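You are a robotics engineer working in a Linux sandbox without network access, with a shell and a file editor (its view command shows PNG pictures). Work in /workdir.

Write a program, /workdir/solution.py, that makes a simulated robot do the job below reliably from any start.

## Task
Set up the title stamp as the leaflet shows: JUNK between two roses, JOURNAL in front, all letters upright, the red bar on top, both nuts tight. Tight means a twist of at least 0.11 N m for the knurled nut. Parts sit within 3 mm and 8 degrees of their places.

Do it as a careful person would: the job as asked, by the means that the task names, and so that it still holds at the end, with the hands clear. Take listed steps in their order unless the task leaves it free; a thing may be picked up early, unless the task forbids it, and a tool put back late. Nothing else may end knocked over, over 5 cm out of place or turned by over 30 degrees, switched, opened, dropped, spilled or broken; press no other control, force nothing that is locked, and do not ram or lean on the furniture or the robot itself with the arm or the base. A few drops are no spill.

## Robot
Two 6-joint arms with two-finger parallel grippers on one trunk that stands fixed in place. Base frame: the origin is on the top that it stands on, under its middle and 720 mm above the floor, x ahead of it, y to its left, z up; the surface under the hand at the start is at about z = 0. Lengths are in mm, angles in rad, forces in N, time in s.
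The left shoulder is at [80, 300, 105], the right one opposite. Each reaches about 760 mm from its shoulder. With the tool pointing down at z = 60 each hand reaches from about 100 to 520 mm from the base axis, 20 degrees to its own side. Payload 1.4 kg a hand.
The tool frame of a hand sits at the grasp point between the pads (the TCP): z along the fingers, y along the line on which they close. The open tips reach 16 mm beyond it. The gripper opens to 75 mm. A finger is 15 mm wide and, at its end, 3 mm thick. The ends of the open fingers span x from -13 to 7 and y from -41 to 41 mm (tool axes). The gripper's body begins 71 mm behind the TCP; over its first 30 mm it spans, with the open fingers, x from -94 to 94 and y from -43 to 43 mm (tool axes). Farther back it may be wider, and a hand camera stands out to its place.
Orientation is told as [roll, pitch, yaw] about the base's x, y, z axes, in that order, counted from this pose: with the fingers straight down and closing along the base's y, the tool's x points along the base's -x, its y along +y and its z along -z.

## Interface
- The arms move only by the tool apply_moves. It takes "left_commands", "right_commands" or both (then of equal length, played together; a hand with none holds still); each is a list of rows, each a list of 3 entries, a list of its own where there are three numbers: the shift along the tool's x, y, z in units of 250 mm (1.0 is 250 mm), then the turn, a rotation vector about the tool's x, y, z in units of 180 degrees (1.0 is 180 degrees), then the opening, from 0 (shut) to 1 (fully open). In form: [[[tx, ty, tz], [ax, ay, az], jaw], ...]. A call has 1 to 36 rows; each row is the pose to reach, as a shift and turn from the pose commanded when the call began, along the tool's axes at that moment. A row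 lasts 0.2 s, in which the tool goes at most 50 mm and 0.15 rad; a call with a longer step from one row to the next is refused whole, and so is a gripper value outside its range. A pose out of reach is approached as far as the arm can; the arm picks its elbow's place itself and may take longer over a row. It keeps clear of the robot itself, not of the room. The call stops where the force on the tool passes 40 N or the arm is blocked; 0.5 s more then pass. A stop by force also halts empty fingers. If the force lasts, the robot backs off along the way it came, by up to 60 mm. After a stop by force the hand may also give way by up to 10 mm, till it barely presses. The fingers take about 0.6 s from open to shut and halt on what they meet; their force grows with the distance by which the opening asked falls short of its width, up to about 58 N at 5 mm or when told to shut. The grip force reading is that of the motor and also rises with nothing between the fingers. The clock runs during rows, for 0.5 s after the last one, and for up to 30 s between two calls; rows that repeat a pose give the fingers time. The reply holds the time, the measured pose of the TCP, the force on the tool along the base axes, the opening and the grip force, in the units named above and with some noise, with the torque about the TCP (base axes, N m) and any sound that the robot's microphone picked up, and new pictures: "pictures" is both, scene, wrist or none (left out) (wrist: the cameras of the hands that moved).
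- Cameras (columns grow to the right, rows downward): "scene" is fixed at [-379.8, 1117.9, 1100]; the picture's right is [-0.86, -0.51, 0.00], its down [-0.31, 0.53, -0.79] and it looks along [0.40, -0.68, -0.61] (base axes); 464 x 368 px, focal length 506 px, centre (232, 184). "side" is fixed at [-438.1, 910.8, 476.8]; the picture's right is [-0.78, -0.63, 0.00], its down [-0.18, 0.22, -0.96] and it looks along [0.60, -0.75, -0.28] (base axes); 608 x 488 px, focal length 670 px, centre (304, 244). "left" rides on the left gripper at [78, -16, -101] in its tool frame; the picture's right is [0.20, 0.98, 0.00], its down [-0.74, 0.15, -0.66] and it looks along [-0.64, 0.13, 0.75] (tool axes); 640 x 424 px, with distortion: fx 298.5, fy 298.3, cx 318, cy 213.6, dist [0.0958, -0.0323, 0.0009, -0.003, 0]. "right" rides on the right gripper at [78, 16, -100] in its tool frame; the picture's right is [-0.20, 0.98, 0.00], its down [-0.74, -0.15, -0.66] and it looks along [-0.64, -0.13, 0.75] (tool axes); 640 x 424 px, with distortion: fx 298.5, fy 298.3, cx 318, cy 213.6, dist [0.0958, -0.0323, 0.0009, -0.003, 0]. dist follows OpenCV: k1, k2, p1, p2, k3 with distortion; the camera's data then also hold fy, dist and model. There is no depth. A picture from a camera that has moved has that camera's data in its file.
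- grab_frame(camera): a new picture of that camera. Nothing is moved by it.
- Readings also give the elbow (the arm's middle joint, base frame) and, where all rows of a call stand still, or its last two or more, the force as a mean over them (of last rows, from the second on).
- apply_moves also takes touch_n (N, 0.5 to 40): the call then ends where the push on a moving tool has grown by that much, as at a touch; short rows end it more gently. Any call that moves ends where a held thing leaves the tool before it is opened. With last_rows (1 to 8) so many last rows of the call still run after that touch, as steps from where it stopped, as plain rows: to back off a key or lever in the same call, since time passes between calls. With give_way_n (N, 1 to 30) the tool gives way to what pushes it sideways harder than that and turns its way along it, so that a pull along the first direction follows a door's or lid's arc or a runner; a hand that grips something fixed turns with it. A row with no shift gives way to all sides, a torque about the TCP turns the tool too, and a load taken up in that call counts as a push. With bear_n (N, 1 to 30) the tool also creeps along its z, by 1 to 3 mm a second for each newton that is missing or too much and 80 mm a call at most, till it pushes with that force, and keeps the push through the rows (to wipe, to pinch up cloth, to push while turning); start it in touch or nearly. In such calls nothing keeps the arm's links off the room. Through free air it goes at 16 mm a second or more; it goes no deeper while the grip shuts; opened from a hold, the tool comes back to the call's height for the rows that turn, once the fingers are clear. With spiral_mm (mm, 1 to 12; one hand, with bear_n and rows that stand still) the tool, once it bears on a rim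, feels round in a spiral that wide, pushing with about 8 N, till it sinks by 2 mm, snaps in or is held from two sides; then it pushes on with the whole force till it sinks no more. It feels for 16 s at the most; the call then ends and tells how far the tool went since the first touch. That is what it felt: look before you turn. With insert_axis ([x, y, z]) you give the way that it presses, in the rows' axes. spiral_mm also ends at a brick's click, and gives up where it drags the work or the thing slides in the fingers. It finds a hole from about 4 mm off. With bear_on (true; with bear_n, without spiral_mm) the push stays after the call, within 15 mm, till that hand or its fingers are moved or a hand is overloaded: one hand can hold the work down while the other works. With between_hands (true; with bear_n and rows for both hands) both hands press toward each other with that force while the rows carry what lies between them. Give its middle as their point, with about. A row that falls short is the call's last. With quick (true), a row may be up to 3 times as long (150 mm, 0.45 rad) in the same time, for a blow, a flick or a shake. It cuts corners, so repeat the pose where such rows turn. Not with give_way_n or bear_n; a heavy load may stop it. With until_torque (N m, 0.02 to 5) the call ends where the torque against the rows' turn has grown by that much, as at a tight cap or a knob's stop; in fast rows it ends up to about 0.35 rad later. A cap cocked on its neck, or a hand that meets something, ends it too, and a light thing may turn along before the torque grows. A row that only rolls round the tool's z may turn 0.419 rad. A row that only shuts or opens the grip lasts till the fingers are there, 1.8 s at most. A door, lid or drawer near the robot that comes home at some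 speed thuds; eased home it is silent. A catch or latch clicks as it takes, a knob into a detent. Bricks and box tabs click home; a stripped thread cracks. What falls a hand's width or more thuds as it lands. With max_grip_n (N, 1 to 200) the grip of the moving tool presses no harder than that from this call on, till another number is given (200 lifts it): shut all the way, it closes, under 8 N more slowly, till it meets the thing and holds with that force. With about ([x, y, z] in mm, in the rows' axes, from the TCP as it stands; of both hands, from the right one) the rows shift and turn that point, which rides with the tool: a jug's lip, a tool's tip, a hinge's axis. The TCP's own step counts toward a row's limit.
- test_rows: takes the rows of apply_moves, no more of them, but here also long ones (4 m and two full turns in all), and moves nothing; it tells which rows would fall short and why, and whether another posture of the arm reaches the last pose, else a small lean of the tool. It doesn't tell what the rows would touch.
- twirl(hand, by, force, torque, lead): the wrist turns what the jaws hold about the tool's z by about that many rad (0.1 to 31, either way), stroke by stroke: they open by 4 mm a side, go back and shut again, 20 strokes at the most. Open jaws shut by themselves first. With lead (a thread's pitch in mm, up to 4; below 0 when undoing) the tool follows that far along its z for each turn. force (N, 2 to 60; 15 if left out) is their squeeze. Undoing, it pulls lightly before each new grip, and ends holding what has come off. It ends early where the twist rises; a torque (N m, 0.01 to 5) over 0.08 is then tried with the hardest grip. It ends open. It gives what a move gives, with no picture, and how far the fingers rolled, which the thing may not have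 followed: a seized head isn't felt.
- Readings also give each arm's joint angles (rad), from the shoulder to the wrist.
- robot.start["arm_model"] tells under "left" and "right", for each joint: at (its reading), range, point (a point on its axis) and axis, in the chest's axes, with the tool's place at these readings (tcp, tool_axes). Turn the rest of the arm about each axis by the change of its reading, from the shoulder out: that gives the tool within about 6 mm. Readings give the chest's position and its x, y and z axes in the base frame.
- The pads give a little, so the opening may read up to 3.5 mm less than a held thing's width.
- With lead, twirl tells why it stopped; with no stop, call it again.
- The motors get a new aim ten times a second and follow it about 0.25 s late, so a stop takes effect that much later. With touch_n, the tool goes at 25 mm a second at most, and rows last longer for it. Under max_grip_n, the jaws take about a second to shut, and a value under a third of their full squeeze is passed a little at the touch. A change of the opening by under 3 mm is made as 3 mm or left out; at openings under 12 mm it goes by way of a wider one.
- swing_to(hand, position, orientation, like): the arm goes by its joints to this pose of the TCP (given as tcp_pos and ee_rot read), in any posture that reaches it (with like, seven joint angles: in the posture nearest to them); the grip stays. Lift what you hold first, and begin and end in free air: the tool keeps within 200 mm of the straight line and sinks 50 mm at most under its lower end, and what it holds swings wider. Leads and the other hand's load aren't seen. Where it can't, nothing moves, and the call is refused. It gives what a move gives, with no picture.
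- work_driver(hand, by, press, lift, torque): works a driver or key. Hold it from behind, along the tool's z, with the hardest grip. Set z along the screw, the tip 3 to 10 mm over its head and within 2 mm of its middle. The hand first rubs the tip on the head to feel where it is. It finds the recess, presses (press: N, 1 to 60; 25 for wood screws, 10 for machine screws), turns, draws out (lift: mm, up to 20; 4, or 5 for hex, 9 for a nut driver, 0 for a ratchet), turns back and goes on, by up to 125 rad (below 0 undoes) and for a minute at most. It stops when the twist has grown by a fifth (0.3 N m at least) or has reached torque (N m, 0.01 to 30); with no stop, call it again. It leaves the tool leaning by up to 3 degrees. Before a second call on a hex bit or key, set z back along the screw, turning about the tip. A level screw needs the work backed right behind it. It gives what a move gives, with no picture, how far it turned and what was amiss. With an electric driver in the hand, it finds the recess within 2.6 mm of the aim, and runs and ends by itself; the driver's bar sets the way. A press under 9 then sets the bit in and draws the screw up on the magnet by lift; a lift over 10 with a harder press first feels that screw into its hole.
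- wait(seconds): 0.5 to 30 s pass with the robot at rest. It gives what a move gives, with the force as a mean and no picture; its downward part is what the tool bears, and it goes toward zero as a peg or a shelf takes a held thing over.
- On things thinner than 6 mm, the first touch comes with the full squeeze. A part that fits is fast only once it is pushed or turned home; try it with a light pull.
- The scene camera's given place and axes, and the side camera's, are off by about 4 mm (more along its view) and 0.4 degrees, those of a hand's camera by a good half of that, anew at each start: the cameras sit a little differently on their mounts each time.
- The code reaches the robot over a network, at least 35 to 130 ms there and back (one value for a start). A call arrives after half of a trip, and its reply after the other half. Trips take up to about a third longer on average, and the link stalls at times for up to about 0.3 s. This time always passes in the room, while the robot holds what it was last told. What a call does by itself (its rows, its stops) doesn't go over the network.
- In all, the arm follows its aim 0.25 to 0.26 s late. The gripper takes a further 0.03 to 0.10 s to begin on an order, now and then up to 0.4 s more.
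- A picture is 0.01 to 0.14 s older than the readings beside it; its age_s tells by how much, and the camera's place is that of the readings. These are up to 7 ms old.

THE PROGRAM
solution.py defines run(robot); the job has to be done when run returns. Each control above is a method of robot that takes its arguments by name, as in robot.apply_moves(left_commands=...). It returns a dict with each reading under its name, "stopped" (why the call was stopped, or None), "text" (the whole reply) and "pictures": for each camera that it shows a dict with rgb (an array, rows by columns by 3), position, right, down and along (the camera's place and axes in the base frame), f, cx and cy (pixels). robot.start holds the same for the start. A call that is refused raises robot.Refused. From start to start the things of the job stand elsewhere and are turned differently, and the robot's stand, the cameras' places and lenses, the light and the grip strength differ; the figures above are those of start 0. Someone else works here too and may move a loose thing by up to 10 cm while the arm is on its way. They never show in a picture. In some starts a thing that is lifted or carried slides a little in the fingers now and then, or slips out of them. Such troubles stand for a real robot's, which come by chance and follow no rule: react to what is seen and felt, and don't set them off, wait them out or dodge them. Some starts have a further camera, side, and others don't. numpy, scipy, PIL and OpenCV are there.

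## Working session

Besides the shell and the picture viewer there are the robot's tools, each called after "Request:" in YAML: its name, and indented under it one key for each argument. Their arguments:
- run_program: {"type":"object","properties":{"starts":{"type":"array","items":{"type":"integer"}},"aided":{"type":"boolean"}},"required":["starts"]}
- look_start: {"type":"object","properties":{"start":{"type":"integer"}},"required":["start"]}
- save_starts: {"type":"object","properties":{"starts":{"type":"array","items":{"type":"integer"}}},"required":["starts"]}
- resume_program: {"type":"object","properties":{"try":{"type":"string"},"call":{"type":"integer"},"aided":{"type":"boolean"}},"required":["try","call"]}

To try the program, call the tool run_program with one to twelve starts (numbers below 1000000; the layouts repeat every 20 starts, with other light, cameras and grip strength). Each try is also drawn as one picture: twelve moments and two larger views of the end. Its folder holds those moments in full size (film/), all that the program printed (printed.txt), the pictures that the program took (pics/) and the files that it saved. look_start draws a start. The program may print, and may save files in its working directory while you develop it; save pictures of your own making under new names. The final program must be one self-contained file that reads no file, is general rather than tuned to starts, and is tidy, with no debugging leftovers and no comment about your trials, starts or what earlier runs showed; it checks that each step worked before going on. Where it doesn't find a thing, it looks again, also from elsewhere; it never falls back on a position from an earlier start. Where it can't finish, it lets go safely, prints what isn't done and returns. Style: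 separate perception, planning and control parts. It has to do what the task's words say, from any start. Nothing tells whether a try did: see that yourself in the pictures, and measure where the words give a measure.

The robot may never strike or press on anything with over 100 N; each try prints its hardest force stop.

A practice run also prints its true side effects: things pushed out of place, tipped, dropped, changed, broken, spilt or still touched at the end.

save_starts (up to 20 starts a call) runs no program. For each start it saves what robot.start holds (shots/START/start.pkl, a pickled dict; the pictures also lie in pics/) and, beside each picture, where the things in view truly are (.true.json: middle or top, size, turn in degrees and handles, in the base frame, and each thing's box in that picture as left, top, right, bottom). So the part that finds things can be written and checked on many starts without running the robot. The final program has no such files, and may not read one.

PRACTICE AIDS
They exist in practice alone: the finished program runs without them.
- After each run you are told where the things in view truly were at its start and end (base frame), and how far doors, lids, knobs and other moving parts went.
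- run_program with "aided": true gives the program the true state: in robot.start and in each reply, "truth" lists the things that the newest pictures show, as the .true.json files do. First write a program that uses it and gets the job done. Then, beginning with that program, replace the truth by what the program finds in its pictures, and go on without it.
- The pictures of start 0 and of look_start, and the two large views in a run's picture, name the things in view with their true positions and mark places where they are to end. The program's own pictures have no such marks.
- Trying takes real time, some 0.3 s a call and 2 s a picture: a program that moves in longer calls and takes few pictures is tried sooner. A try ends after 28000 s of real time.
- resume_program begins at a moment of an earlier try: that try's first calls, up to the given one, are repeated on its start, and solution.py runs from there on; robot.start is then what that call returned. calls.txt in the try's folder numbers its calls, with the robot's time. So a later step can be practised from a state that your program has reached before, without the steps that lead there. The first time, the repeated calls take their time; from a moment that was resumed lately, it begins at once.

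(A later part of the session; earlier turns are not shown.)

```bash
cd /workdir; cat src/c_edges.py src/d_kit.py src/e_hand.py
```

```text
# ======================================================================================
# Perception: pictures and edge fitting
# ======================================================================================

# Kinds of edge, named after what lies inside: how the logarithms of red, green and blue change on
# the way out. A line is a light stroke on the mat; a crease may go either way.
LINE, CREASE, DARK, GREEN, WOOD, PALE, RED, BLUE = range(8)
EDGE_COLOUR = np.array([[0, 0, 0], [0, 0, 0], [.33, .34, .33], [0, -1, 1], [-.5, 0, .5],
                        [-.2, -.3, -.5], [-.5, .5, 0], [.5, 0, -.5]], np.float32)


def sample(image, pixels):
    """Bilinear samples of an image at an array of pixel positions."""
    count = pixels.size // 2
    grid = np.zeros((count // 512 + 1, 512, 2), np.float32)
    grid.reshape(-1, 2)[:count] = pixels.reshape(-1, 2)
    values = cv2.remap(image, grid, None, cv2.INTER_LINEAR, borderMode=cv2.BORDER_REPLICATE)
    return values.reshape((-1,) + image.shape[2:])[:count].reshape(pixels.shape[:-1] + image.shape[2:])


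class View:
    """One picture of a wrist camera. `read` is its pose by the motors, `camera` that in the kit frame."""

    def __init__(self, picture, side, reply):
        self.side, self.opening = side, reply[side + "_width"]
        self.angles = np.array(reply[side + "_joint angles"])
        self.image = picture["rgb"].astype(np.float32) / 255
        self.focal = np.array([picture["f"], picture.get("fy", picture["f"])])
        self.centre = np.array([picture["cx"], picture["cy"]])
        self.distortion = np.array(picture.get("dist", np.zeros(5)), float)
        axes = np.transpose([picture["right"], picture["down"], picture["along"]])
        self.read = pose(picture["position"], Rotation.from_matrix(axes).as_matrix())
        self.camera = self.read
        self.free = np.ones(self.image.shape[:2], np.uint8)
        self.fitted = False

    def pixels(self, points):
        """Pixel positions of points given in the camera's frame."""
        depth = np.maximum(points[..., 2], 1.0)
        x, y = points[..., 0] / depth, points[..., 1] / depth
        k1, k2, p1, p2, k3 = self.distortion
        r2 = np.minimum(x * x + y * y, 2.2)
        gain = 1 + r2 * (k1 + r2 * (k2 + r2 * k3))
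        bent = np.stack([x * gain + 2 * p1 * x * y + p2 * (r2 + 2 * x * x),
                         y * gain + 2 * p2 * x * y + p1 * (r2 + 2 * y * y)], -1)
        return bent * self.focal + self.centre

    def project(self, points):
        return self.pixels(carry(inverse(self.camera), points))

    def mask_hand(self, mount):
        """Marks the pixels that the hand itself covers; mount is the camera's pose in the tool frame."""
        self.free[:] = 1
        self.free[335:] = 0
        for sign in (1, -1):
            for upper, lower in zip(FINGER, FINGER[1:]):
                corners = [(x, sign * (self.opening / 2 + y), z) for z, far, thick in (upper, lower)
                           for x, y in ((FINGER_NEAR, 0), (FINGER_NEAR, thick), (far, 0), (far, thick / 2))]
                outline = np.round(self.pixels(carry(inverse(mount), corners))).astype(np.int32)
                cv2.fillConvexPoly(self.free, cv2.convexHull(outline), 0)
        self.free = cv2.erode(self.free, np.ones((5, 5)), borderValue=0)

    def shows(self, pixels):
        return sample(self.free, pixels) > 0

    def sees(self, points, obstacles=()):
        """Which points of the kit frame are in plain sight."""
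        points = np.asarray(points, float)
        seen = self.shows(self.project(points))
        for box in obstacles:
            seen &= ~box.hides(self.camera[:3, 3], points)
        return seen


def edge_line(start, end, outward, kind, piece=8.0, trim=1.5):
    """A straight edge as rows of: middle, half span, outward direction, kind."""
    start, end = np.array(start, float), np.array(end, float)
    length = np.linalg.norm(end - start)
    count = max(1, round((length - 2 * trim) / piece))
    along, half = (end - start) / length, (length - 2 * trim) / count / 2
    return [[*(start + along * (trim + (2 * i + 1) * half)), *(along * half), *outward, kind]
            for i in range(count)]


def edge_rectangle(x, y, z, half, kind, piece=8.0, trim=1.5):
    rows, (a, b) = [], half
    for sign in (1, -1):
        rows += edge_line((x + sign * a, y - b, z), (x + sign * a, y + b, z), (sign, 0, 0), kind, piece, trim)
        rows += edge_line((x - a, y + sign * b, z), (x + a, y + sign * b, z), (0, sign, 0), kind, piece, trim)
    return rows


def edge_circle(x, y, z, radius, kind, count=16):
    angles = np.arange(count) * 2 * np.pi / count
    return [[x + radius * c, y + radius * s, z, -0.12 * radius * s, 0.12 * radius * c, 0, c, s, 0, kind]
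            for c, s in zip(np.cos(angles), np.sin(angles))]


def moved_edges(edges, place):
    axes = place[:3, :3].T
    return np.c_[carry(place, edges[:, :3]), edges[:, 3:6] @ axes, edges[:, 6:9] @ axes, edges[:, 9]]


def facing(edges, eye):
    """Which edges belong to a side that is turned to the eye."""
    return ((eye - edges[:, :3]) * edges[:, 6:9]).sum(1) > 0


def slab_edges(top, depth, eye):
    """The edges of a flat part, from the outline of its top: toward the eye, the side shows too."""
    top = np.array(top)
    near = facing(top, eye)
    foot = top[near] - np.r_[0, 0, depth, np.zeros(7)]
    top[near, 9] = CREASE
    return np.r_[top, foot]


def trace_edges(view, to_camera, edges, reach):
    """Searches across each edge: its pixel, its normal, and the offsets and strengths of candidates."""
    middle, ahead, behind, outside = (view.pixels(carry(to_camera, edges[:, :3] + extra))
                                      for extra in (0, edges[:, 3:6], -edges[:, 3:6], 0.5 * edges[:, 6:9]))
    along = (ahead - behind) / 2
    normal = along[:, ::-1] * (-1, 1) / (np.linalg.norm(along, axis=1, keepdims=True) + 1e-9)
    normal *= np.where(((outside - middle) * normal).sum(1) < 0, -1, 1)[:, None]
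    step = 0.5
    offsets = np.arange(-reach - 3, reach + 3.01, step)
    strip = (middle[:, None, None] + offsets[:, None, None] * normal[:, None, None]
             + np.linspace(-0.9, 0.9, 9)[:, None] * along[:, None, None])
    profile = sample(view.image, strip).mean(2)
    level = ndimage.gaussian_filter1d(profile.mean(2), 2.0 / step, axis=1) + 0.06
    kinds = edges[:, 9].astype(int)
    grey = profile.mean(2)
    ridge = 4 * (-ndimage.gaussian_filter1d(grey, 1.0 / step, axis=1, order=2) / step
                 - np.abs(ndimage.gaussian_filter1d(grey, 2.0 / step, axis=1, order=1))) / step
    slope = np.sqrt((ndimage.gaussian_filter1d(profile, 0.7 / step, axis=1, order=1) ** 2).mean(2)) / step
    score = np.where(kinds[:, None] == LINE, ridge, slope)
    tint = np.einsum("nmc,nc->nm", np.log(profile + 0.04), EDGE_COLOUR[kinds])
    change = ndimage.gaussian_filter1d(tint, 1.0 / step, axis=1, order=1)[:, 1:-1] / step
    plausible = np.where(kinds[:, None] <= CREASE, 1, np.clip(change / 0.015, 0, 1))
    left, peak, right = score[:, :-2], score[:, 1:-1], score[:, 2:]
    found = (peak > left) & (peak >= right) & (peak > 0) & (np.abs(offsets[1:-1]) <= reach)
    found &= view.shows(strip[:, 1:-1, 4])
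    strength = np.where(found, plausible * peak / level[:, 1:-1], 0)
    place = offsets[1:-1] + 0.5 * step * (left - right) / np.minimum(left - 2 * peak + right, -1e-9)
    best = np.argsort(-strength, axis=1)[:, :2 + int(reach / 8)]
    strength, place = np.take_along_axis(strength, best, 1), np.take_along_axis(place, best, 1)
    strength = strength ** 2 / (strength ** 2 + 0.03 ** 2 + 0.3 * strength[:, :1] ** 2)
    return middle, normal, np.where(strength > 0, place, 0), strength


class EdgeFit:
    """Finds the parameters at which a model's edges lie on those of a picture.

    to_camera maps the parameters, which are zero at first and have the covariance `prior`,
    to the model's pose in the camera's frame. `support` tells how well the edges were met.
    """
    CLUTTER = 0.08

    def __init__(self, view, edges, to_camera, prior):
        self.view, self.to_camera, self.prior = view, to_camera, prior
        self.values, self.covariance = np.zeros(len(prior)), prior
        self.support, self.count, self.score = 0.0, 0, -np.inf
        reach = None
        for _ in range(3):
            self.edges = edges[view.shows(view.pixels(carry(to_camera(self.values), edges[:, :3])))]
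            if len(self.edges) < 4:
                return
            reach = self._improve(reach)
            if reach <= 3:
                break
            reach = max(3.0, reach / 4)

    def _improve(self, reach):
        base, points = self.to_camera(self.values), self.edges[:, :3]
        steps = 1e-3 * np.sqrt(np.diag(self.prior))
        here = self.view.pixels(carry(base, points))
        motion = np.stack([self.view.pixels(carry(self.to_camera(self.values + d), points)) - here
                           for d in np.diag(steps)], -1) / steps
        first = reach is None
        if first:
            wander = np.sqrt(np.einsum("nai,ij,naj->na", motion, self.prior, motion).max(1))
            reach = float(np.clip(3 * np.median(wander), 4, 48))
        _, normal, places, strengths = trace_edges(self.view, base, self.edges, reach)
        jacobian = np.einsum("na,nai->ni", normal, motion)
        blur = max(0.8, reach / 9) if first else max(0.8, reach / 4)
        guesses = np.zeros((1, len(steps)))
        if first:
            guesses = self._guesses(jacobian, places, strengths, reach, blur)
        information = np.linalg.inv(self.prior)
        for sigma in np.r_[np.geomspace(blur, max(0.5, blur / 3), 9), [max(0.5, blur / 3)] * 2]:
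            misses = (guesses @ jacobian.T)[:, :, None] - places
            match = strengths * np.exp(-0.5 * (misses / sigma) ** 2)
            total = match.sum(2)
            weights = match / (total + self.CLUTTER)[:, :, None] * np.sqrt(strengths) / sigma ** 2
            normal_matrix = (jacobian.T * weights.sum(2)[:, None]) @ jacobian + information
            pull = (weights * places).sum(2) @ jacobian - information @ self.values
            ends = guesses + self.values
            scores = np.log1p(total / self.CLUTTER).sum(1) - 0.5 * ((ends @ information) * ends).sum(1)
            guesses = np.linalg.solve(normal_matrix, pull[:, :, None])[:, :, 0]
        best = scores.argmax()
        self.values = self.values + guesses[best]
        self.covariance = np.linalg.inv(normal_matrix[best])
        self.met = total[best] > 0.2
        self.support, self.count, self.score = self.met.mean(), int(self.met.sum()), scores[best]
        return reach

    def _guesses(self, jacobian, places, strengths, reach, blur):
        """The most promising of many draws from the prior."""
        offsets = np.arange(-reach, reach + 0.1, 0.5)
        bumps = strengths[:, None] * np.exp(-0.5 * ((offsets[:, None] - places[:, None]) / (1.3 * blur)) ** 2)
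        table = np.pad(np.log1p(bumps.max(2) / (3 * self.CLUTTER)), ((0, 0), (1, 1))).astype(np.float32)
        draws = np.random.default_rng(0).standard_normal((int(250 * reach), len(self.prior)))
        draws[0] = 0
        guesses = draws @ np.linalg.cholesky(self.prior).T
        some = np.arange(0, len(table), 1 + len(table) // 350)
        columns = np.clip((guesses @ jacobian[some].T + reach) * 2 + 1.5, 0, table.shape[1] - 1).astype(int)
        scores = table[some, columns].sum(1) - 0.25 * (draws ** 2).sum(1)
        return guesses[np.argsort(-scores)[:int(6 + reach)]]


# ======================================================================================
# Perception: where the camera is
# ======================================================================================

def fixed_boxes():
    boxes = [Box.standing(0, 0, HOLDER_HALF, HOLDER_Z)]
    boxes += [Box.standing(x, y, RACK_HALF, RACK_Z) for x, y in RACKS]
    for y in (STUD_Y, -STUD_Y):
        boxes += [Box.standing(0, y, (SHOULDER_R,) * 2, SHOULDER_Z), Box.standing(0, y, (THREAD_R,) * 2, STUD_Z)]
    return boxes


def grid_edges():
    rows = []
    for x, y in itertools.product(GRID_X, GRID_Y):
        if x + 20 < MAT_X[1]:
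            rows += edge_line((x, y, MAT_Z), (x + 20, y, MAT_Z), (0, 1, 0), LINE, 20)
        if y + 20 < MAT_Y[1]:
            rows += edge_line((x, y, MAT_Z), (x, y + 20, MAT_Z), (1, 0, 0), LINE, 20)
    return np.array(rows)


FIXED_BOXES, GRID_EDGES = fixed_boxes(), grid_edges()


class Holder:
    """It has a little play between its cleats."""

    def __init__(self):
        self.pose = np.eye(4)

    @staticmethod
    def edges(eye):
        outline = np.array(edge_rectangle(0, 0, HOLDER_Z, HOLDER_HALF, GREEN, 6))
        outline[facing(outline, eye), 9] = CREASE
        pockets = [edge_rectangle(x, y, HOLDER_Z, (POCKET_HALF,) * 2, DARK, 6, 2) for _, x, y in POCKETS]
        return np.concatenate([outline] + pockets)


def kit_edges(view, holder, obstacles, with_grid=True):
    """The edges of the mat, the holder and the racks that the view should show."""
    eye = view.camera[:3, 3]
    parts = [edge_rectangle(np.mean(MAT_X), 0, MAT_Z, (np.ptp(MAT_X) / 2, MAT_Y[1]), BLUE, 14)]
    parts.append(moved_edges(holder.edges(eye), holder.pose))
    parts += [slab_edges(edge_rectangle(x, y, RACK_Z, RACK_HALF, WOOD), RACK_Z - MAT_Z, eye) for x, y in RACKS]
    edges = np.concatenate(parts + [GRID_EDGES] * with_grid)
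    edges = edges[np.linalg.norm(edges[:, :3] - eye, axis=1) < 2.0 * eye[2]]
    edges = edges[view.sees(edges[:, :3])]
    seen = np.ones(len(edges), bool)
    for end in (1, -1):
        seen &= view.sees(edges[:, :3] + end * edges[:, 3:6], FIXED_BOXES + list(obstacles))
    return edges[seen]


def fit_camera(view, prior, holder, obstacles, with_grid=True):
    """Moves view.camera, known to within the covariance `prior`, to where the picture was taken."""
    start = view.camera
    fit = EdgeFit(view, kit_edges(view, holder, obstacles, with_grid), lambda x: inverse(nudged(start, x)), prior)
    view.camera = nudged(start, fit.values)
    return fit


def colour_tints(image):
    """How blue and how green each pixel is, whatever its brightness."""
    red, green, blue = np.moveaxis(image + 0.03, -1, 0)
    return np.stack([(blue - red) / (blue + red), 2 * (2 * green - red - blue) / (red + green + blue)], -1)


def find_kit(view):
    """Rough poses of the kit in the frame of the readings, by its colours; the best comes first."""
    cell, half = 2.5, 120
    centre = view.read[:2, 3] + 140 * view.read[:2, 2] / np.linalg.norm(view.read[:2, 2])
    steps = np.arange(-half, half + 1) * cell
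    ground = np.stack(np.broadcast_arrays(centre[0] + steps[:, None], centre[1] + steps, 14.0), -1)
    pixels = view.pixels(carry(inverse(view.read), ground))
    valid = view.shows(pixels) & (np.linalg.norm(ground - view.read[:3, 3], axis=-1) < 1.8 * view.read[2, 3])
    tints = colour_tints(sample(cv2.GaussianBlur(view.image, (0, 0), 1.2), pixels))
    tints = np.clip(tints - np.median(tints[valid], 0), -0.5, 0.5)
    tints = ((tints - tints[valid].mean(0)) * valid[..., None]).astype(np.float32)
    found = []
    across = np.arange(-half - 100, half + 101) * cell, np.arange(-half - 200, half + 201) * cell
    for yaw in np.radians(np.arange(-24, 25, 3)):
        x = np.abs(np.cos(yaw) * across[0][:, None] + np.sin(yaw) * across[1] - np.mean(MAT_X))
        y = np.abs(np.cos(yaw) * across[1] - np.sin(yaw) * across[0][:, None])
        along = np.cos(yaw) * across[0][:, None] + np.sin(yaw) * across[1]
        drawing = np.zeros(x.shape + (2,), np.float32) + np.float32((-0.3, 0))
        drawing[(x < np.ptp(MAT_X) / 2) & (y < MAT_Y[1])] = (0.3, 0)
        drawing[(np.abs(along) < HOLDER_HALF[0]) & (y < HOLDER_HALF[1])] = (0.05, 0.6)
        for rack_x, rack_y in RACKS:
            drawing[(np.abs(along - rack_x) < RACK_HALF[0]) & (np.abs(y - abs(rack_y)) < RACK_HALF[1])] = (-0.3, 0)
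        _, score, _, (column, row) = cv2.minMaxLoc(cv2.matchTemplate(drawing, tints, cv2.TM_CCORR))
        place = centre - cell * np.array([row - 100, column - 200])
        found.append((score, level_pose(*place, 0, yaw)))
    return [kit for _, kit in sorted(found, key=lambda entry: -entry[0])]


class Tracker:
    """Kalman filter for how one arm's readings differ from the truth.

    Its state: the kit's pose, each joint's offset and how that changes with the joint's angle,
    the camera's offset on its mount, and each joint's play, which is forgotten as the joint moves.
    """
    KIT, OFFSET, SLOPE, MOUNT, PLAY = (slice(6 * i, 6 * i + 6) for i in range(5))
    PLAY_SPREAD = np.radians([0.2, 0.15, 0.15, 0.2, 0.2, 0.3])

    def __init__(self, kinematics, kit):
        self.kinematics, self.kit = kinematics, kit
        self.angles = self.middle = kinematics.rest
        self.state = np.zeros(30)
        self.covariance = np.diag(np.r_[np.diag(spread((25, 25, 3), (0.3, 0.3, 4))), np.radians([1.5] * 6) ** 2,
                                        [0.008 ** 2] * 6, np.diag(spread(2.5, 0.3)), self.PLAY_SPREAD ** 2])

    def correct(self, read, angles, state=None):
        """The true pose, in the kit frame, of something on the hand with this pose by the readings."""
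        state = self.state if state is None else state
        error = state[self.OFFSET] + state[self.SLOPE] * (angles - self.middle) + state[self.PLAY]
        bend = self.kinematics.forward(angles + error) @ inverse(self.kinematics.forward(angles))
        return inverse(nudged(self.kit, state[self.KIT])) @ bend @ read

    def camera(self, read, angles, state=None):
        state = self.state if state is None else state
        return self.correct(read, angles, state) @ nudged(np.eye(4), state[self.MOUNT])

    def readings_for(self, camera, nominal):
        """The joint readings at which the camera has this pose, and their margin to the limits."""
        state = self.state
        tool = nudged(self.kit, state[self.KIT]) @ camera @ inverse(nominal @ nudged(np.eye(4), state[self.MOUNT]))
        angles = self.kinematics.solve(tool)
        if angles is None:
            return None, -1.0
        angles = angles - state[self.OFFSET] - state[self.SLOPE] * (angles - self.middle) - state[self.PLAY]
        return angles, self.kinematics.margin(angles)

    def _linearised(self, read, angles):
        guess = self.camera(read, angles)
        columns = [twist_to(guess, self.camera(read, angles, self.state + d)) for d in 1e-4 * np.eye(30)]
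        return guess, np.transpose(columns) / 1e-4

    def predict(self, read, angles):
        """The camera's likely pose at these readings, and its covariance."""
        keep = np.ones(30)
        keep[self.PLAY] = 0.8 * np.exp(-np.abs(angles - self.angles) / 0.03)
        self.state, self.angles = self.state * keep, angles
        self.covariance = self.covariance * np.outer(keep, keep)
        self.covariance[self.PLAY, self.PLAY] += np.diag((1 - keep[self.PLAY] ** 2) * self.PLAY_SPREAD ** 2)
        guess, jacobian = self._linearised(read, angles)
        return guess, jacobian @ self.covariance @ jacobian.T

    def learn(self, read, angles, camera, noise):
        before = self.state
        for _ in range(2):
            guess, jacobian = self._linearised(read, angles)
            gain = self.covariance @ jacobian.T @ np.linalg.inv(jacobian @ self.covariance @ jacobian.T + noise)
            self.state = before + gain @ (twist_to(guess, camera) + jacobian @ (self.state - before))
        self.covariance = self.covariance - gain @ jacobian @ self.covariance
        self.covariance = (self.covariance + self.covariance.T) / 2


def lock_on(view, kinematics):
    """A tracker from a first view of the holder, or None if the kit isn't found in it."""
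    best = None
    for kit in find_kit(view)[:3]:
        view.camera = inverse(kit) @ view.read
        lever = np.eye(6)
        lever[:3, 3:] = np.cross(np.eye(3), view.camera[:3, :3] @ (0, 0.3, -1) * view.camera[2, 3]).T
        fit = fit_camera(view, lever @ spread((4, 4, 7), (2.5, 2.5, 1.5)) @ lever.T, Holder(), [], with_grid=False)
        if fit.count and (best is None or fit.score > best[0].score):
            best = fit, kit, view.camera
    if best is None:
        return None
    fit, kit, view.camera = best
    pockets = fit.met[fit.edges[:, 9] == DARK]
    if fit.support < 0.6 or pockets.sum() < 30 or pockets.mean() < 0.7:
        return None
    fit = fit_camera(view, spread(2, 0.6), Holder(), [])
    tracker = Tracker(kinematics, kit)
    angles = view.angles[kinematics.joints]
    tracker.predict(view.read, angles)
    tracker.learn(view.read, angles, view.camera, 4 * fit.covariance + spread(0.1, 0.03))
    view.fitted = True
    return tracker


def locate(view, tracker, holder, obstacles):
    """Sets view.camera from the readings and the picture; view.fitted tells if the picture helped."""
    angles = view.angles[tracker.kinematics.joints]
    guess, covariance = tracker.predict(view.read, angles)
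    view.camera = guess
    fit = fit_camera(view, 2 * covariance + spread(0.5, 0.15), holder, obstacles)
    view.fitted = fit.count >= 30 and fit.support >= 0.35
    if view.fitted:
        tracker.learn(view.read, angles, view.camera, 4 * fit.covariance + spread(0.1, 0.03))
    else:
        view.camera = guess
    return fit


def finger_edges(opening):
    """The outlines of the two open fingers in the tool frame."""
    rows = []
    for sign in (1, -1):
        def point(x, y, z):
            return x, sign * (opening / 2 + y), z
        rows += edge_line(point(6.3, 3.4, 13), point(6.3, 7.5, -10), (0, sign, 0), CREASE, 4, 0)
        rows += edge_line(point(6.5, 10.2, -18), point(6.5, 22.8, -48), (0, sign, 0), CREASE, 5, 0)
        rows += edge_line(point(-13.5, 0, 6), point(-57.3, 2.9, -42), (0, -sign, 0), CREASE, 6, 0)
        rows += edge_line(point(7.0, 0.7, 14.7), point(7.0, 1.9, 14.7), (0, 0, 1), CREASE, 0.4, 0)
    return np.array(rows)


def measure_mount(view, nominal):
    """How the camera is off its nominal place on the hand, from the open fingers; None if unclear."""
    view.free[:] = 1
    fit = EdgeFit(view, finger_edges(view.opening), lambda x: inverse(nominal @ nudged(np.eye(4), x)),
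                  spread((2, 2, 3.5), 0.25))
    return fit.values if fit.support > 0.75 else None
```

```bash
cd /workdir; cat src/f_labels.py src/g_things.py
```

```text
# ======================================================================================
# Perception: the labels
# ======================================================================================

def arc(x, y, width, height, start, end):
    angles = np.radians(np.linspace(start, end, 14))
    return list(zip(x + width * np.cos(angles), y + height * np.sin(angles)))


# The strokes of each letter on its label, to the right and upward from the middle.
STROKES = {
    "A": [[(-4.2, -5), (0, 6), (4.2, -5)], [(-2.3, -1.1), (2.3, -1.1)]],
    "E": [[(3.2, 4.6), (-2.8, 4.6), (-2.8, -3.4), (3.3, -3.4)], [(-2.8, 0.6), (2.8, 0.6)]],
    "J": [[(-0.4, 4.6), (2.1, 4.6)] + arc(-0.25, -1.3, 2.35, 2.2, 0, -160)],
    "K": [[(-3.1, 6), (-3.1, -5)], [(-2.5, -0.4), (3.7, 6)], [(-0.7, 1.1), (4.5, -5)]],
    "L": [[(-2.4, 6), (-2.4, -3.4), (3.1, -3.4)]],
    "M": [[(-3.9, -5), (-3.9, 5.3), (-3.2, 5.3), (0, -4.2), (3.2, 5.3), (3.9, 5.3), (3.9, -5)]],
    "N": [[(-3.2, -5), (-3.2, 5.3), (-2.7, 5.3), (2.7, -4.2), (3.2, -4.2), (3.2, 6)]],
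    "O": [arc(0, 0.55, 3.7, 4.0, 0, 180) + arc(0, 0.55, 3.7, 4.0, 180, 360)],
    "R": [[(-3.2, -5), (-3.2, 4.6)] + arc(1.0, 2.4, 2.2, 2.2, 90, -90) + [(-3.2, 0.2)], [(0.7, 0.2), (4, -5)]],
    "S": [arc(0, 2.6, 2.8, 2.1, 20, 255) + arc(0, -1.5, 3.0, 2.1, 75, -165)],
    "U": [[(-3.15, 6)] + arc(0, -0.8, 3.15, 2.7, 180, 360) + [(3.15, 6)]],
}
LABEL_STEPS = np.linspace(6.25, -6.25, 26)
LABEL_GRID = np.stack(np.broadcast_arrays(LABEL_STEPS[:, None], LABEL_STEPS, 0.0), -1).reshape(-1, 3)
SMOOTH = np.linalg.qr(np.float32([LABEL_GRID[:, 0] ** i * LABEL_GRID[:, 1] ** j
                                  for i in range(3) for j in range(3 - i)]).T)[0]


def draw_label(glyph):
    """A label as it reads upright, with a white margin of 4 mm, at two pixels to the mm."""
    scale, size = 16, 336
    canvas = np.full((size, size, 3), 255, np.uint8)

    def pixel(x, y):
        return round(size / 2 - 0.5 + scale * x), round(size / 2 - 0.5 - scale * y)

    if glyph == "*":
        pink, pale = (225, 130, 165), (240, 195, 215)
        discs = [(x, y, 2.8, pink) for x, y in ((2.9, 0), (-2.9, 0), (0, 2.9), (0, -2.9))]
        for x, y, radius, colour in discs + [(0, 0, 3.5, pale), (0, 0, 2.2, pink), (0, 0, 1.0, pale)]:
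            cv2.circle(canvas, pixel(x, y), round(radius * scale), colour, -1)
    else:
        strokes = [np.array([pixel(*point) for point in stroke]) for stroke in STROKES[glyph]]
        cv2.polylines(canvas, strokes, False, (70, 66, 60), round(1.8 * scale))
        canvas[:pixel(0, 5.4)[1]] = canvas[pixel(0, -4.3)[1]:] = 255
        cv2.rectangle(canvas, pixel(-5, -5.3), pixel(5, -6.3), (190, 80, 75), -1)
    blurred = cv2.GaussianBlur(np.float32(canvas / 255), (0, 0), 0.4 * scale)
    return cv2.resize(blurred, (size // 8,) * 2, interpolation=cv2.INTER_AREA)


def ink(colours, cell):
    """How much darker than the paper round it each pixel is, and how red, whatever the shading."""
    grey = colours @ np.float32((0.3, 0.5, 0.2)) + 0.01
    disc = cv2.getStructuringElement(cv2.MORPH_ELLIPSE, (int(3.5 / cell) | 1,) * 2)
    paper = cv2.morphologyEx(grey, cv2.MORPH_CLOSE, disc)
    return np.stack([paper - grey, 0.7 * (colours[..., 0] - 1.05 * colours[..., 1])], -1) / paper[..., None]


def label_features(patches):
    """Patches of ink on LABEL_GRID as unit vectors without their smooth part; faint ones come out shorter."""
    layers = np.swapaxes(patches, 1, 2).reshape(-1, len(SMOOTH))
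    vectors = (layers - layers @ SMOOTH @ SMOOTH.T).reshape(len(patches), -1)
    return vectors / np.maximum(np.linalg.norm(vectors, axis=1, keepdims=True), 0.25)


def label_templates(glyph):
    """The label's features at each quarter turn that looks different."""
    upright = ink(draw_label(glyph), 0.5)[8:-8, 8:-8]
    return label_features(np.array([np.rot90(upright, quarter).reshape(-1, 2)
                                    for quarter in range(1 if glyph == "*" else 4)]))


TEMPLATES = {glyph: label_templates(glyph) for glyph in [*STROKES, "*"]}


class Label:
    """A label as read in one picture. The x axis of its pose points to the letter's top."""

    def __init__(self, view, glyph, place, score):
        self.glyph, self.pose, self.score, self.margin = glyph, place, score, 0.0
        paper = np.percentile(sample(view.image, view.project(carry(place, LABEL_GRID))), 80, axis=0)
        strip = [[(x, y, 0) for y in np.linspace(-4, 4, 9)] for x in (-5.4, -5.8, -6.2)]
        red, green, blue = (sample(view.image, view.project(carry(place, strip))).mean(1) / (paper + 1e-3)).T
        self.underline = (red - green - 1.5 * np.abs(green - blue)).max()

    def merit(self):
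        """The match, with a bonus for a red line under a letter that reads the same upside down."""
        return self.score + (self.glyph in "NOS") * np.clip(2 * self.underline, -0.05, 0.05)

    def is_clear(self):
        return self.score > (0.7 if self.glyph == "*" else 0.8) and self.margin > 0.06


class LabelReader:
    """Reads a label that lies in the plane of the pose `guess`, within `span` of its origin."""
    CELL = 0.25

    def __init__(self, view, guess, span):
        self.view, self.guess, self.shifts = view, guess, np.arange(-span, span + 0.1)
        self.half = int((span + 12) / self.CELL)
        steps = np.arange(-self.half, self.half + 1) * self.CELL
        plane = carry(guess, np.stack(np.broadcast_arrays(steps, steps[:, None], 0.0), -1))
        self.ink = ink(cv2.GaussianBlur(sample(view.image, view.project(plane)), (0, 0), 0.8), self.CELL)

    def _search(self, middle, shifts, turns, templates):
        """For each template, the best of these places round the middle, and its score."""
        trials = middle + np.array(list(itertools.product(shifts, shifts, turns)))
        cos, sin = np.cos(trials[:, 2:]), np.sin(trials[:, 2:])
        x, y = LABEL_GRID[:, 0], LABEL_GRID[:, 1]
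        pixels = np.stack([trials[:, :1] + cos * x - sin * y, trials[:, 1:2] + sin * x + cos * y], -1)
        scores = label_features(sample(self.ink, pixels / self.CELL + self.half)) @ templates.T
        return trials[scores.argmax(0)], scores.max(0)

    def _refine(self, glyph, quarter, place):
        for shift, turn in ((0.6, 0.12), (0.3, 0.06), (0.15, 0.03), (0.07, 0.015)):
            (place,), (score,) = self._search(place, (-shift, 0, shift), (-turn, 0, turn), TEMPLATES[glyph][[quarter]])
        return Label(self.view, glyph, self.guess @ level_pose(*place[:2], 0, place[2] + quarter * np.pi / 2), score)

    def is_washed_out(self):
        """Whether glare has turned the place plain white."""
        colours = sample(self.view.image, self.view.project(carry(self.guess, LABEL_GRID)))
        return np.percentile(colours.mean(1), 25) > 0.8

    def follow(self, glyph):
        """The best match of a label that is known to stand about upright."""
        (place,), _ = self._search(0, self.shifts, np.radians([-12, 0, 12]), TEMPLATES[glyph][:1])
        return self._refine(glyph, 0, place)

    def read(self):
        """The best reading among all glyphs and turns."""
        names = [(glyph, quarter) for glyph, turns in TEMPLATES.items() for quarter in range(len(turns))]
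        places, scores = self._search(0, self.shifts, np.radians(np.arange(-30, 46, 15)),
                                      np.concatenate(list(TEMPLATES.values())))
        entries = np.argsort(-scores)[:3 if scores.max() > 0.55 else 1]
        best, *others = sorted((self._refine(*names[i], places[i]) for i in entries), key=lambda label: -label.merit())
        if others:
            best.margin = best.merit() - others[0].merit()
        return best


def plan_view(view, z, reach, cell=1.0):
    """The picture laid onto a level plane of the kit frame: its points, colours and which are seen."""
    eye = view.camera[:3, 3]
    xs = np.arange(max(eye[0] - reach, MAT_X[0] - 90), min(eye[0] + reach, MAT_X[1] + 10), cell)
    ys = np.arange(eye[1] - reach, eye[1] + reach, cell)
    points = np.stack(np.broadcast_arrays(xs[:, None], ys, float(z)), -1)
    pixels = view.project(points)
    seen = view.shows(pixels) & (np.linalg.norm(points[..., :2] - eye[:2], axis=-1) < reach)
    return points, sample(view.image, pixels), seen


def find_labels(view, z=LABEL_Z):
    """All labels that a picture shows clearly on stamps that stand with their tops at this height."""
    points, colours, seen = plan_view(view, z, 1.3 * (view.camera[2, 3] - z))
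    whole = cv2.erode(seen.astype(np.uint8), np.ones((13, 13)), borderValue=0) > 0
    pale = colours.min(2)
    paper = cv2.morphologyEx(pale, cv2.MORPH_CLOSE, np.ones((5, 5)))
    likeness = cv2.blur(paper - pale, (11, 11)) * cv2.blur(paper, (13, 13)) ** 2 * whole
    likeness = cv2.GaussianBlur(likeness, (0, 0), 1.0)
    peaks = np.argwhere((likeness == cv2.dilate(likeness, np.ones((13, 13)))) & whole)
    labels = []
    for row, column in sorted(peaks.tolist(), key=lambda peak: -likeness[tuple(peak)])[:18]:
        label = LabelReader(view, pose(points[row, column]), 4).read()
        if label.is_clear() and view.sees(carry(label.pose, LABEL_GRID[::5])).mean() > 0.95:
            labels.append(label)
    return labels


# ======================================================================================
# Perception: the loose things
# ======================================================================================

def cylinder_sides(radius, bottom, top, eye, kind):
    """The two outlines of an upright cylinder round the origin, as seen from the eye."""
    bearing, opening = np.arctan2(eye[1], eye[0]), np.arccos(min(1.0, radius / np.hypot(*eye[:2])))
    rows = []
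    for angle in (bearing + opening, bearing - opening):
        x, y = radius * np.cos(angle), radius * np.sin(angle)
        rows += edge_line((x, y, bottom), (x, y, top), (x / radius, y / radius, 0), kind, 3, 0.5)
    return np.array(rows)


class Stamp:
    """Its frame is centred on the label, with z out of it and x to the letter's top."""
    WIDTH = 2 * STAMP_HALF

    def __init__(self, glyph, place):
        self.glyph, self.pose = glyph, place

    def __str__(self):
        return "rose stamp" if self.glyph == "*" else f"stamp {self.glyph}"

    def boxes(self):
        return [Box(self.pose @ pose((0, 0, -STAMP_LENGTH / 2)), (STAMP_HALF, STAMP_HALF, STAMP_LENGTH / 2))]

    @staticmethod
    def edges(eye):
        """The edges that show from a point of its own frame."""
        half, rows = np.array([STAMP_HALF, STAMP_HALF, STAMP_LENGTH / 2]), []
        middle, axes = np.array([0, 0, -STAMP_LENGTH / 2]), np.eye(3)
        for (i, j), signs in itertools.product(((0, 1), (0, 2), (1, 2)), itertools.product((1, -1), repeat=2)):
            normals = axes[[i, j]] * np.array(signs)[:, None]
            centre, along = middle + normals.sum(0) * half, axes[3 - i - j] * half
            shown = normals @ (eye - centre) > 0
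            if shown.any():
                kind = CREASE if shown.all() or normals[1, 2] > 0 else WOOD
                rows += edge_line(centre - along, centre + along, normals.sum(0), kind, 2.0 if j == 2 else 4.0)
        return np.array(rows)

    def locate(self, view, obstacles):
        """Corrects the pose from a picture; False if the stamp isn't about where it was."""
        reader = LabelReader(view, self.pose, 5)
        label = reader.follow(self.glyph)
        if label.score > max(0.55, reader.read().score - 0.1):
            self.pose = label.pose
            return True
        if not reader.is_washed_out():
            return False
        fit = fit_lying(view, self, spread((1, 1, 0.01), (0.01, 0.01, 1)), obstacles)
        if fit.count < 25 or fit.support < 0.6:
            return False
        self.pose = fit.pose
        return True


class Bar:
    """Its frame is centred on the top face, with y along it."""
    WIDTH = 2 * KNOB_R

    def __init__(self, place):
        self.pose = place

    def __str__(self):
        return "pressure bar"

    def boxes(self):
        return [Box(self.pose @ pose((0, 0, -BAR_THICK / 2)), (*BAR_HALF, BAR_THICK / 2)),
                Box(self.pose @ pose((0, 0, KNOB_Z[1] / 2)), (KNOB_R, KNOB_R, KNOB_Z[1] / 2))]

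    @staticmethod
    def edges(eye):
        plate = slab_edges(edge_rectangle(0, 0, 0, BAR_HALF, RED, 7), BAR_THICK, eye)
        holes = [row for y in (STUD_Y, -STUD_Y) for row in edge_circle(0, y, 0, BAR_HOLE_R, CREASE, 10)]
        neck = np.array(edge_circle(0, 0, 0, NECK_R, CREASE))
        flat = np.concatenate([plate, holes, neck[facing(neck, eye)]])
        knob = Box.standing(0, 0, (KNOB_R, KNOB_R), KNOB_Z[1], KNOB_Z[0])
        top = np.array(edge_circle(0, 0, KNOB_Z[1] - 0.7, KNOB_R - 0.7, CREASE, 28))
        foot = np.array(edge_circle(0, 0, KNOB_Z[0] + 0.7, KNOB_R - 0.7, CREASE, 20))
        sides = cylinder_sides(KNOB_R, KNOB_Z[0] + 2, KNOB_Z[1] - 2, eye, CREASE)
        return np.concatenate([flat[~knob.hides(eye, flat[:, :3])], top[~facing(top, eye)],
                               foot[facing(foot, eye)], sides])

    def locate(self, view, obstacles):
        fit = fit_lying(view, self, spread(2.5, (1.5, 4, 1.2)), obstacles)
        if fit.count < 45 or fit.support < 0.6:
            return False
        self.pose = fit.pose
        return True


class Nut:
    """Its frame is centred on the top face."""
    WIDTH = 2 * NUT_R

    def __init__(self, place):
        self.pose = place

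    def __str__(self):
        return "knurled nut"

    def boxes(self):
        turns = (self.pose @ level_pose(0, 0, -NUT_HEIGHT / 2, yaw) for yaw in np.arange(4) * np.pi / 4)
        return [Box(middle, (0.95 * NUT_R, 0.4 * NUT_R, NUT_HEIGHT / 2)) for middle in turns]

    @staticmethod
    def edges(eye):
        outline, chamfer = (np.array(edge_circle(0, 0, 0, NUT_R - inset, CREASE, 32)) for inset in (0.3, 0.7))
        return np.concatenate([outline[~facing(outline, eye)], chamfer[facing(chamfer, eye)],
                               edge_circle(0, 0, 0, NUT_HOLE_R, DARK, 14)])

    def locate(self, view, obstacles):
        fit = fit_lying(view, self, spread((2, 2, 0.01), 0.01), obstacles)
        if fit.count < 18 or fit.support < 0.6:
            return False
        self.pose = fit.pose
        return True


def fit_thing(view, thing, pivot, prior, visible):
    """Fits a thing's pose to the picture, moving it about the pose `pivot` and along its axes.

    `visible` tells which points of the kit frame can be seen. The fit's `pose` is the result.
    """
    edges = thing.edges(carry(inverse(thing.pose), view.camera[:3, 3]))
    edges = edges[visible(carry(thing.pose, edges[:, :3]))]
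    before, after = inverse(view.camera) @ pivot, inverse(pivot) @ thing.pose
    fit = EdgeFit(view, edges, lambda x: before @ nudged(np.eye(4), x) @ after, prior)
    fit.pose = pivot @ nudged(np.eye(4), fit.values) @ after
    return fit


def inside_fingers(points, opening):
    """Which points of the tool frame lie in a finger."""
    heights, far, thick = np.transpose(FINGER[::-1])
    x, y, z = points[..., 0], np.abs(points[..., 1]) - opening / 2, points[..., 2]
    return ((z < heights[-1]) & (x < FINGER_NEAR) & (x > np.interp(z, heights, far))
            & (y > 0) & (y < np.interp(z, heights, thick)))


def fit_held(view, tool, thing, prior, obstacles):
    """Fits the pose of the thing between the fingers; the prior is in the tool's axes."""
    def visible(points):
        eye, to_tool = view.camera[:3, 3], inverse(tool)
        rays = points[:, None] + np.linspace(0.005, 0.6, 60)[:, None] * (eye - points)[:, None]
        seen = ~inside_fingers(carry(to_tool, rays), thing.WIDTH - 0.5).any(1)
        for box in obstacles:
            seen &= ~Box(box.middle, box.half + 0.7).hides(eye, points)
        return seen

    unmasked = copy.copy(view)
    unmasked.free = np.ones_like(view.free)
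    return fit_thing(unmasked, thing, tool @ pose((0, 0, 10)), prior, visible)


def fit_lying(view, thing, prior, obstacles):
    return fit_thing(view, thing, thing.pose, prior, lambda points: view.sees(points, obstacles))


def find_bar(view, obstacles):
    """The bar, if the picture shows enough of it."""
    cell = 2.0
    points, colours, seen = plan_view(view, BAR_RESTING_Z - 2, 1.3 * view.camera[2, 3], cell)
    red, green, blue = np.moveaxis(colours + 0.02, -1, 0)
    is_red = (red > 1.2 * np.maximum(green, blue)) & (red - green > 2.5 * (green - blue)) & seen
    if is_red.sum() < 300:
        return None
    evidence = np.pad(np.float32(is_red - 0.5) * seen, 55).astype(np.float32)
    steps = np.arange(-55, 56) * cell
    guesses = []
    for yaw in np.radians(np.arange(-90, 90, 3)):
        across = np.abs(np.cos(yaw) * steps[:, None] + np.sin(yaw) * steps) - BAR_HALF[0]
        along = np.abs(np.cos(yaw) * steps - np.sin(yaw) * steps[:, None]) - BAR_HALF[1]
        outside = np.maximum(across, along)
        shape = np.float32(outside < 0) - np.float32((outside > 2) & (outside < 8))
        _, score, _, (column, row) = cv2.minMaxLoc(cv2.matchTemplate(evidence, shape, cv2.TM_CCORR))
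        guesses.append((score, level_pose(*points[row, column], yaw)))
    bar = Bar(max(guesses, key=lambda guess: guess[0])[1])
    fits = [fit_lying(view, Bar(bar.pose @ turned((0, roll, 0))), spread((3, 4, 3), (2, 6, 1.5)), obstacles)
            for roll in np.radians((-22, -11, 0, 11, 22))]
    bar.pose = max(fits, key=lambda fit: fit.score).pose
    fit = fit_lying(view, bar, spread(1.5, (1, 3, 0.7)), obstacles)
    bar.pose = fit.pose
    ends = view.sees(carry(bar.pose, [(0, STUD_Y, 0), (0, -STUD_Y, 0)]))
    return bar if fit.count >= 45 and fit.support > 0.6 and ends.any() else None


def find_nuts(view, obstacles, z=MAT_Z + NUT_HEIGHT):
    """The nuts that lie flat with their tops at about this height."""
    points, colours, seen = plan_view(view, z, 1.1 * (view.camera[2, 3] - z))
    radius = np.hypot(*np.mgrid[-15:16, -15:16])
    shape = np.float32((radius > NUT_HOLE_R) & (radius < NUT_R))
    brass = np.pad(colours @ np.float32((0.3, 1, -0.5)), 15, mode="edge")
    likeness = cv2.matchTemplate(brass, shape, cv2.TM_CCOEFF_NORMED) * cv2.erode(np.uint8(seen), np.ones((13, 13)))
    nuts = []
    for row, column in np.argwhere((likeness == cv2.dilate(likeness, np.ones((15, 15)))) & (likeness > 0.45)):
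        nut = Nut(pose(points[row, column]))
        fit = fit_lying(view, nut, spread((1.5, 1.5, 0.01), 0.01), obstacles)
        if fit.count >= 28 and fit.support > 0.7 and fit.met[fit.edges[:, 9] == DARK].sum() >= 10:
            nuts.append(Nut(fit.pose))
    return nuts


def find_slip(view, tool, thing, obstacles):
    """The held thing's new pose if the picture shows that it has slid in the fingers, else None."""
    return None


def measure_nut(view, nut):
    """Corrects the height of a nut on its stud; False if it isn't seen there."""
    fit = fit_lying(view, nut, spread((0.3, 0.3, 0.8), 0.1), [])
    if fit.count < 18:
        return False
    nut.pose[2, 3] = fit.pose[2, 3]
    return True
```

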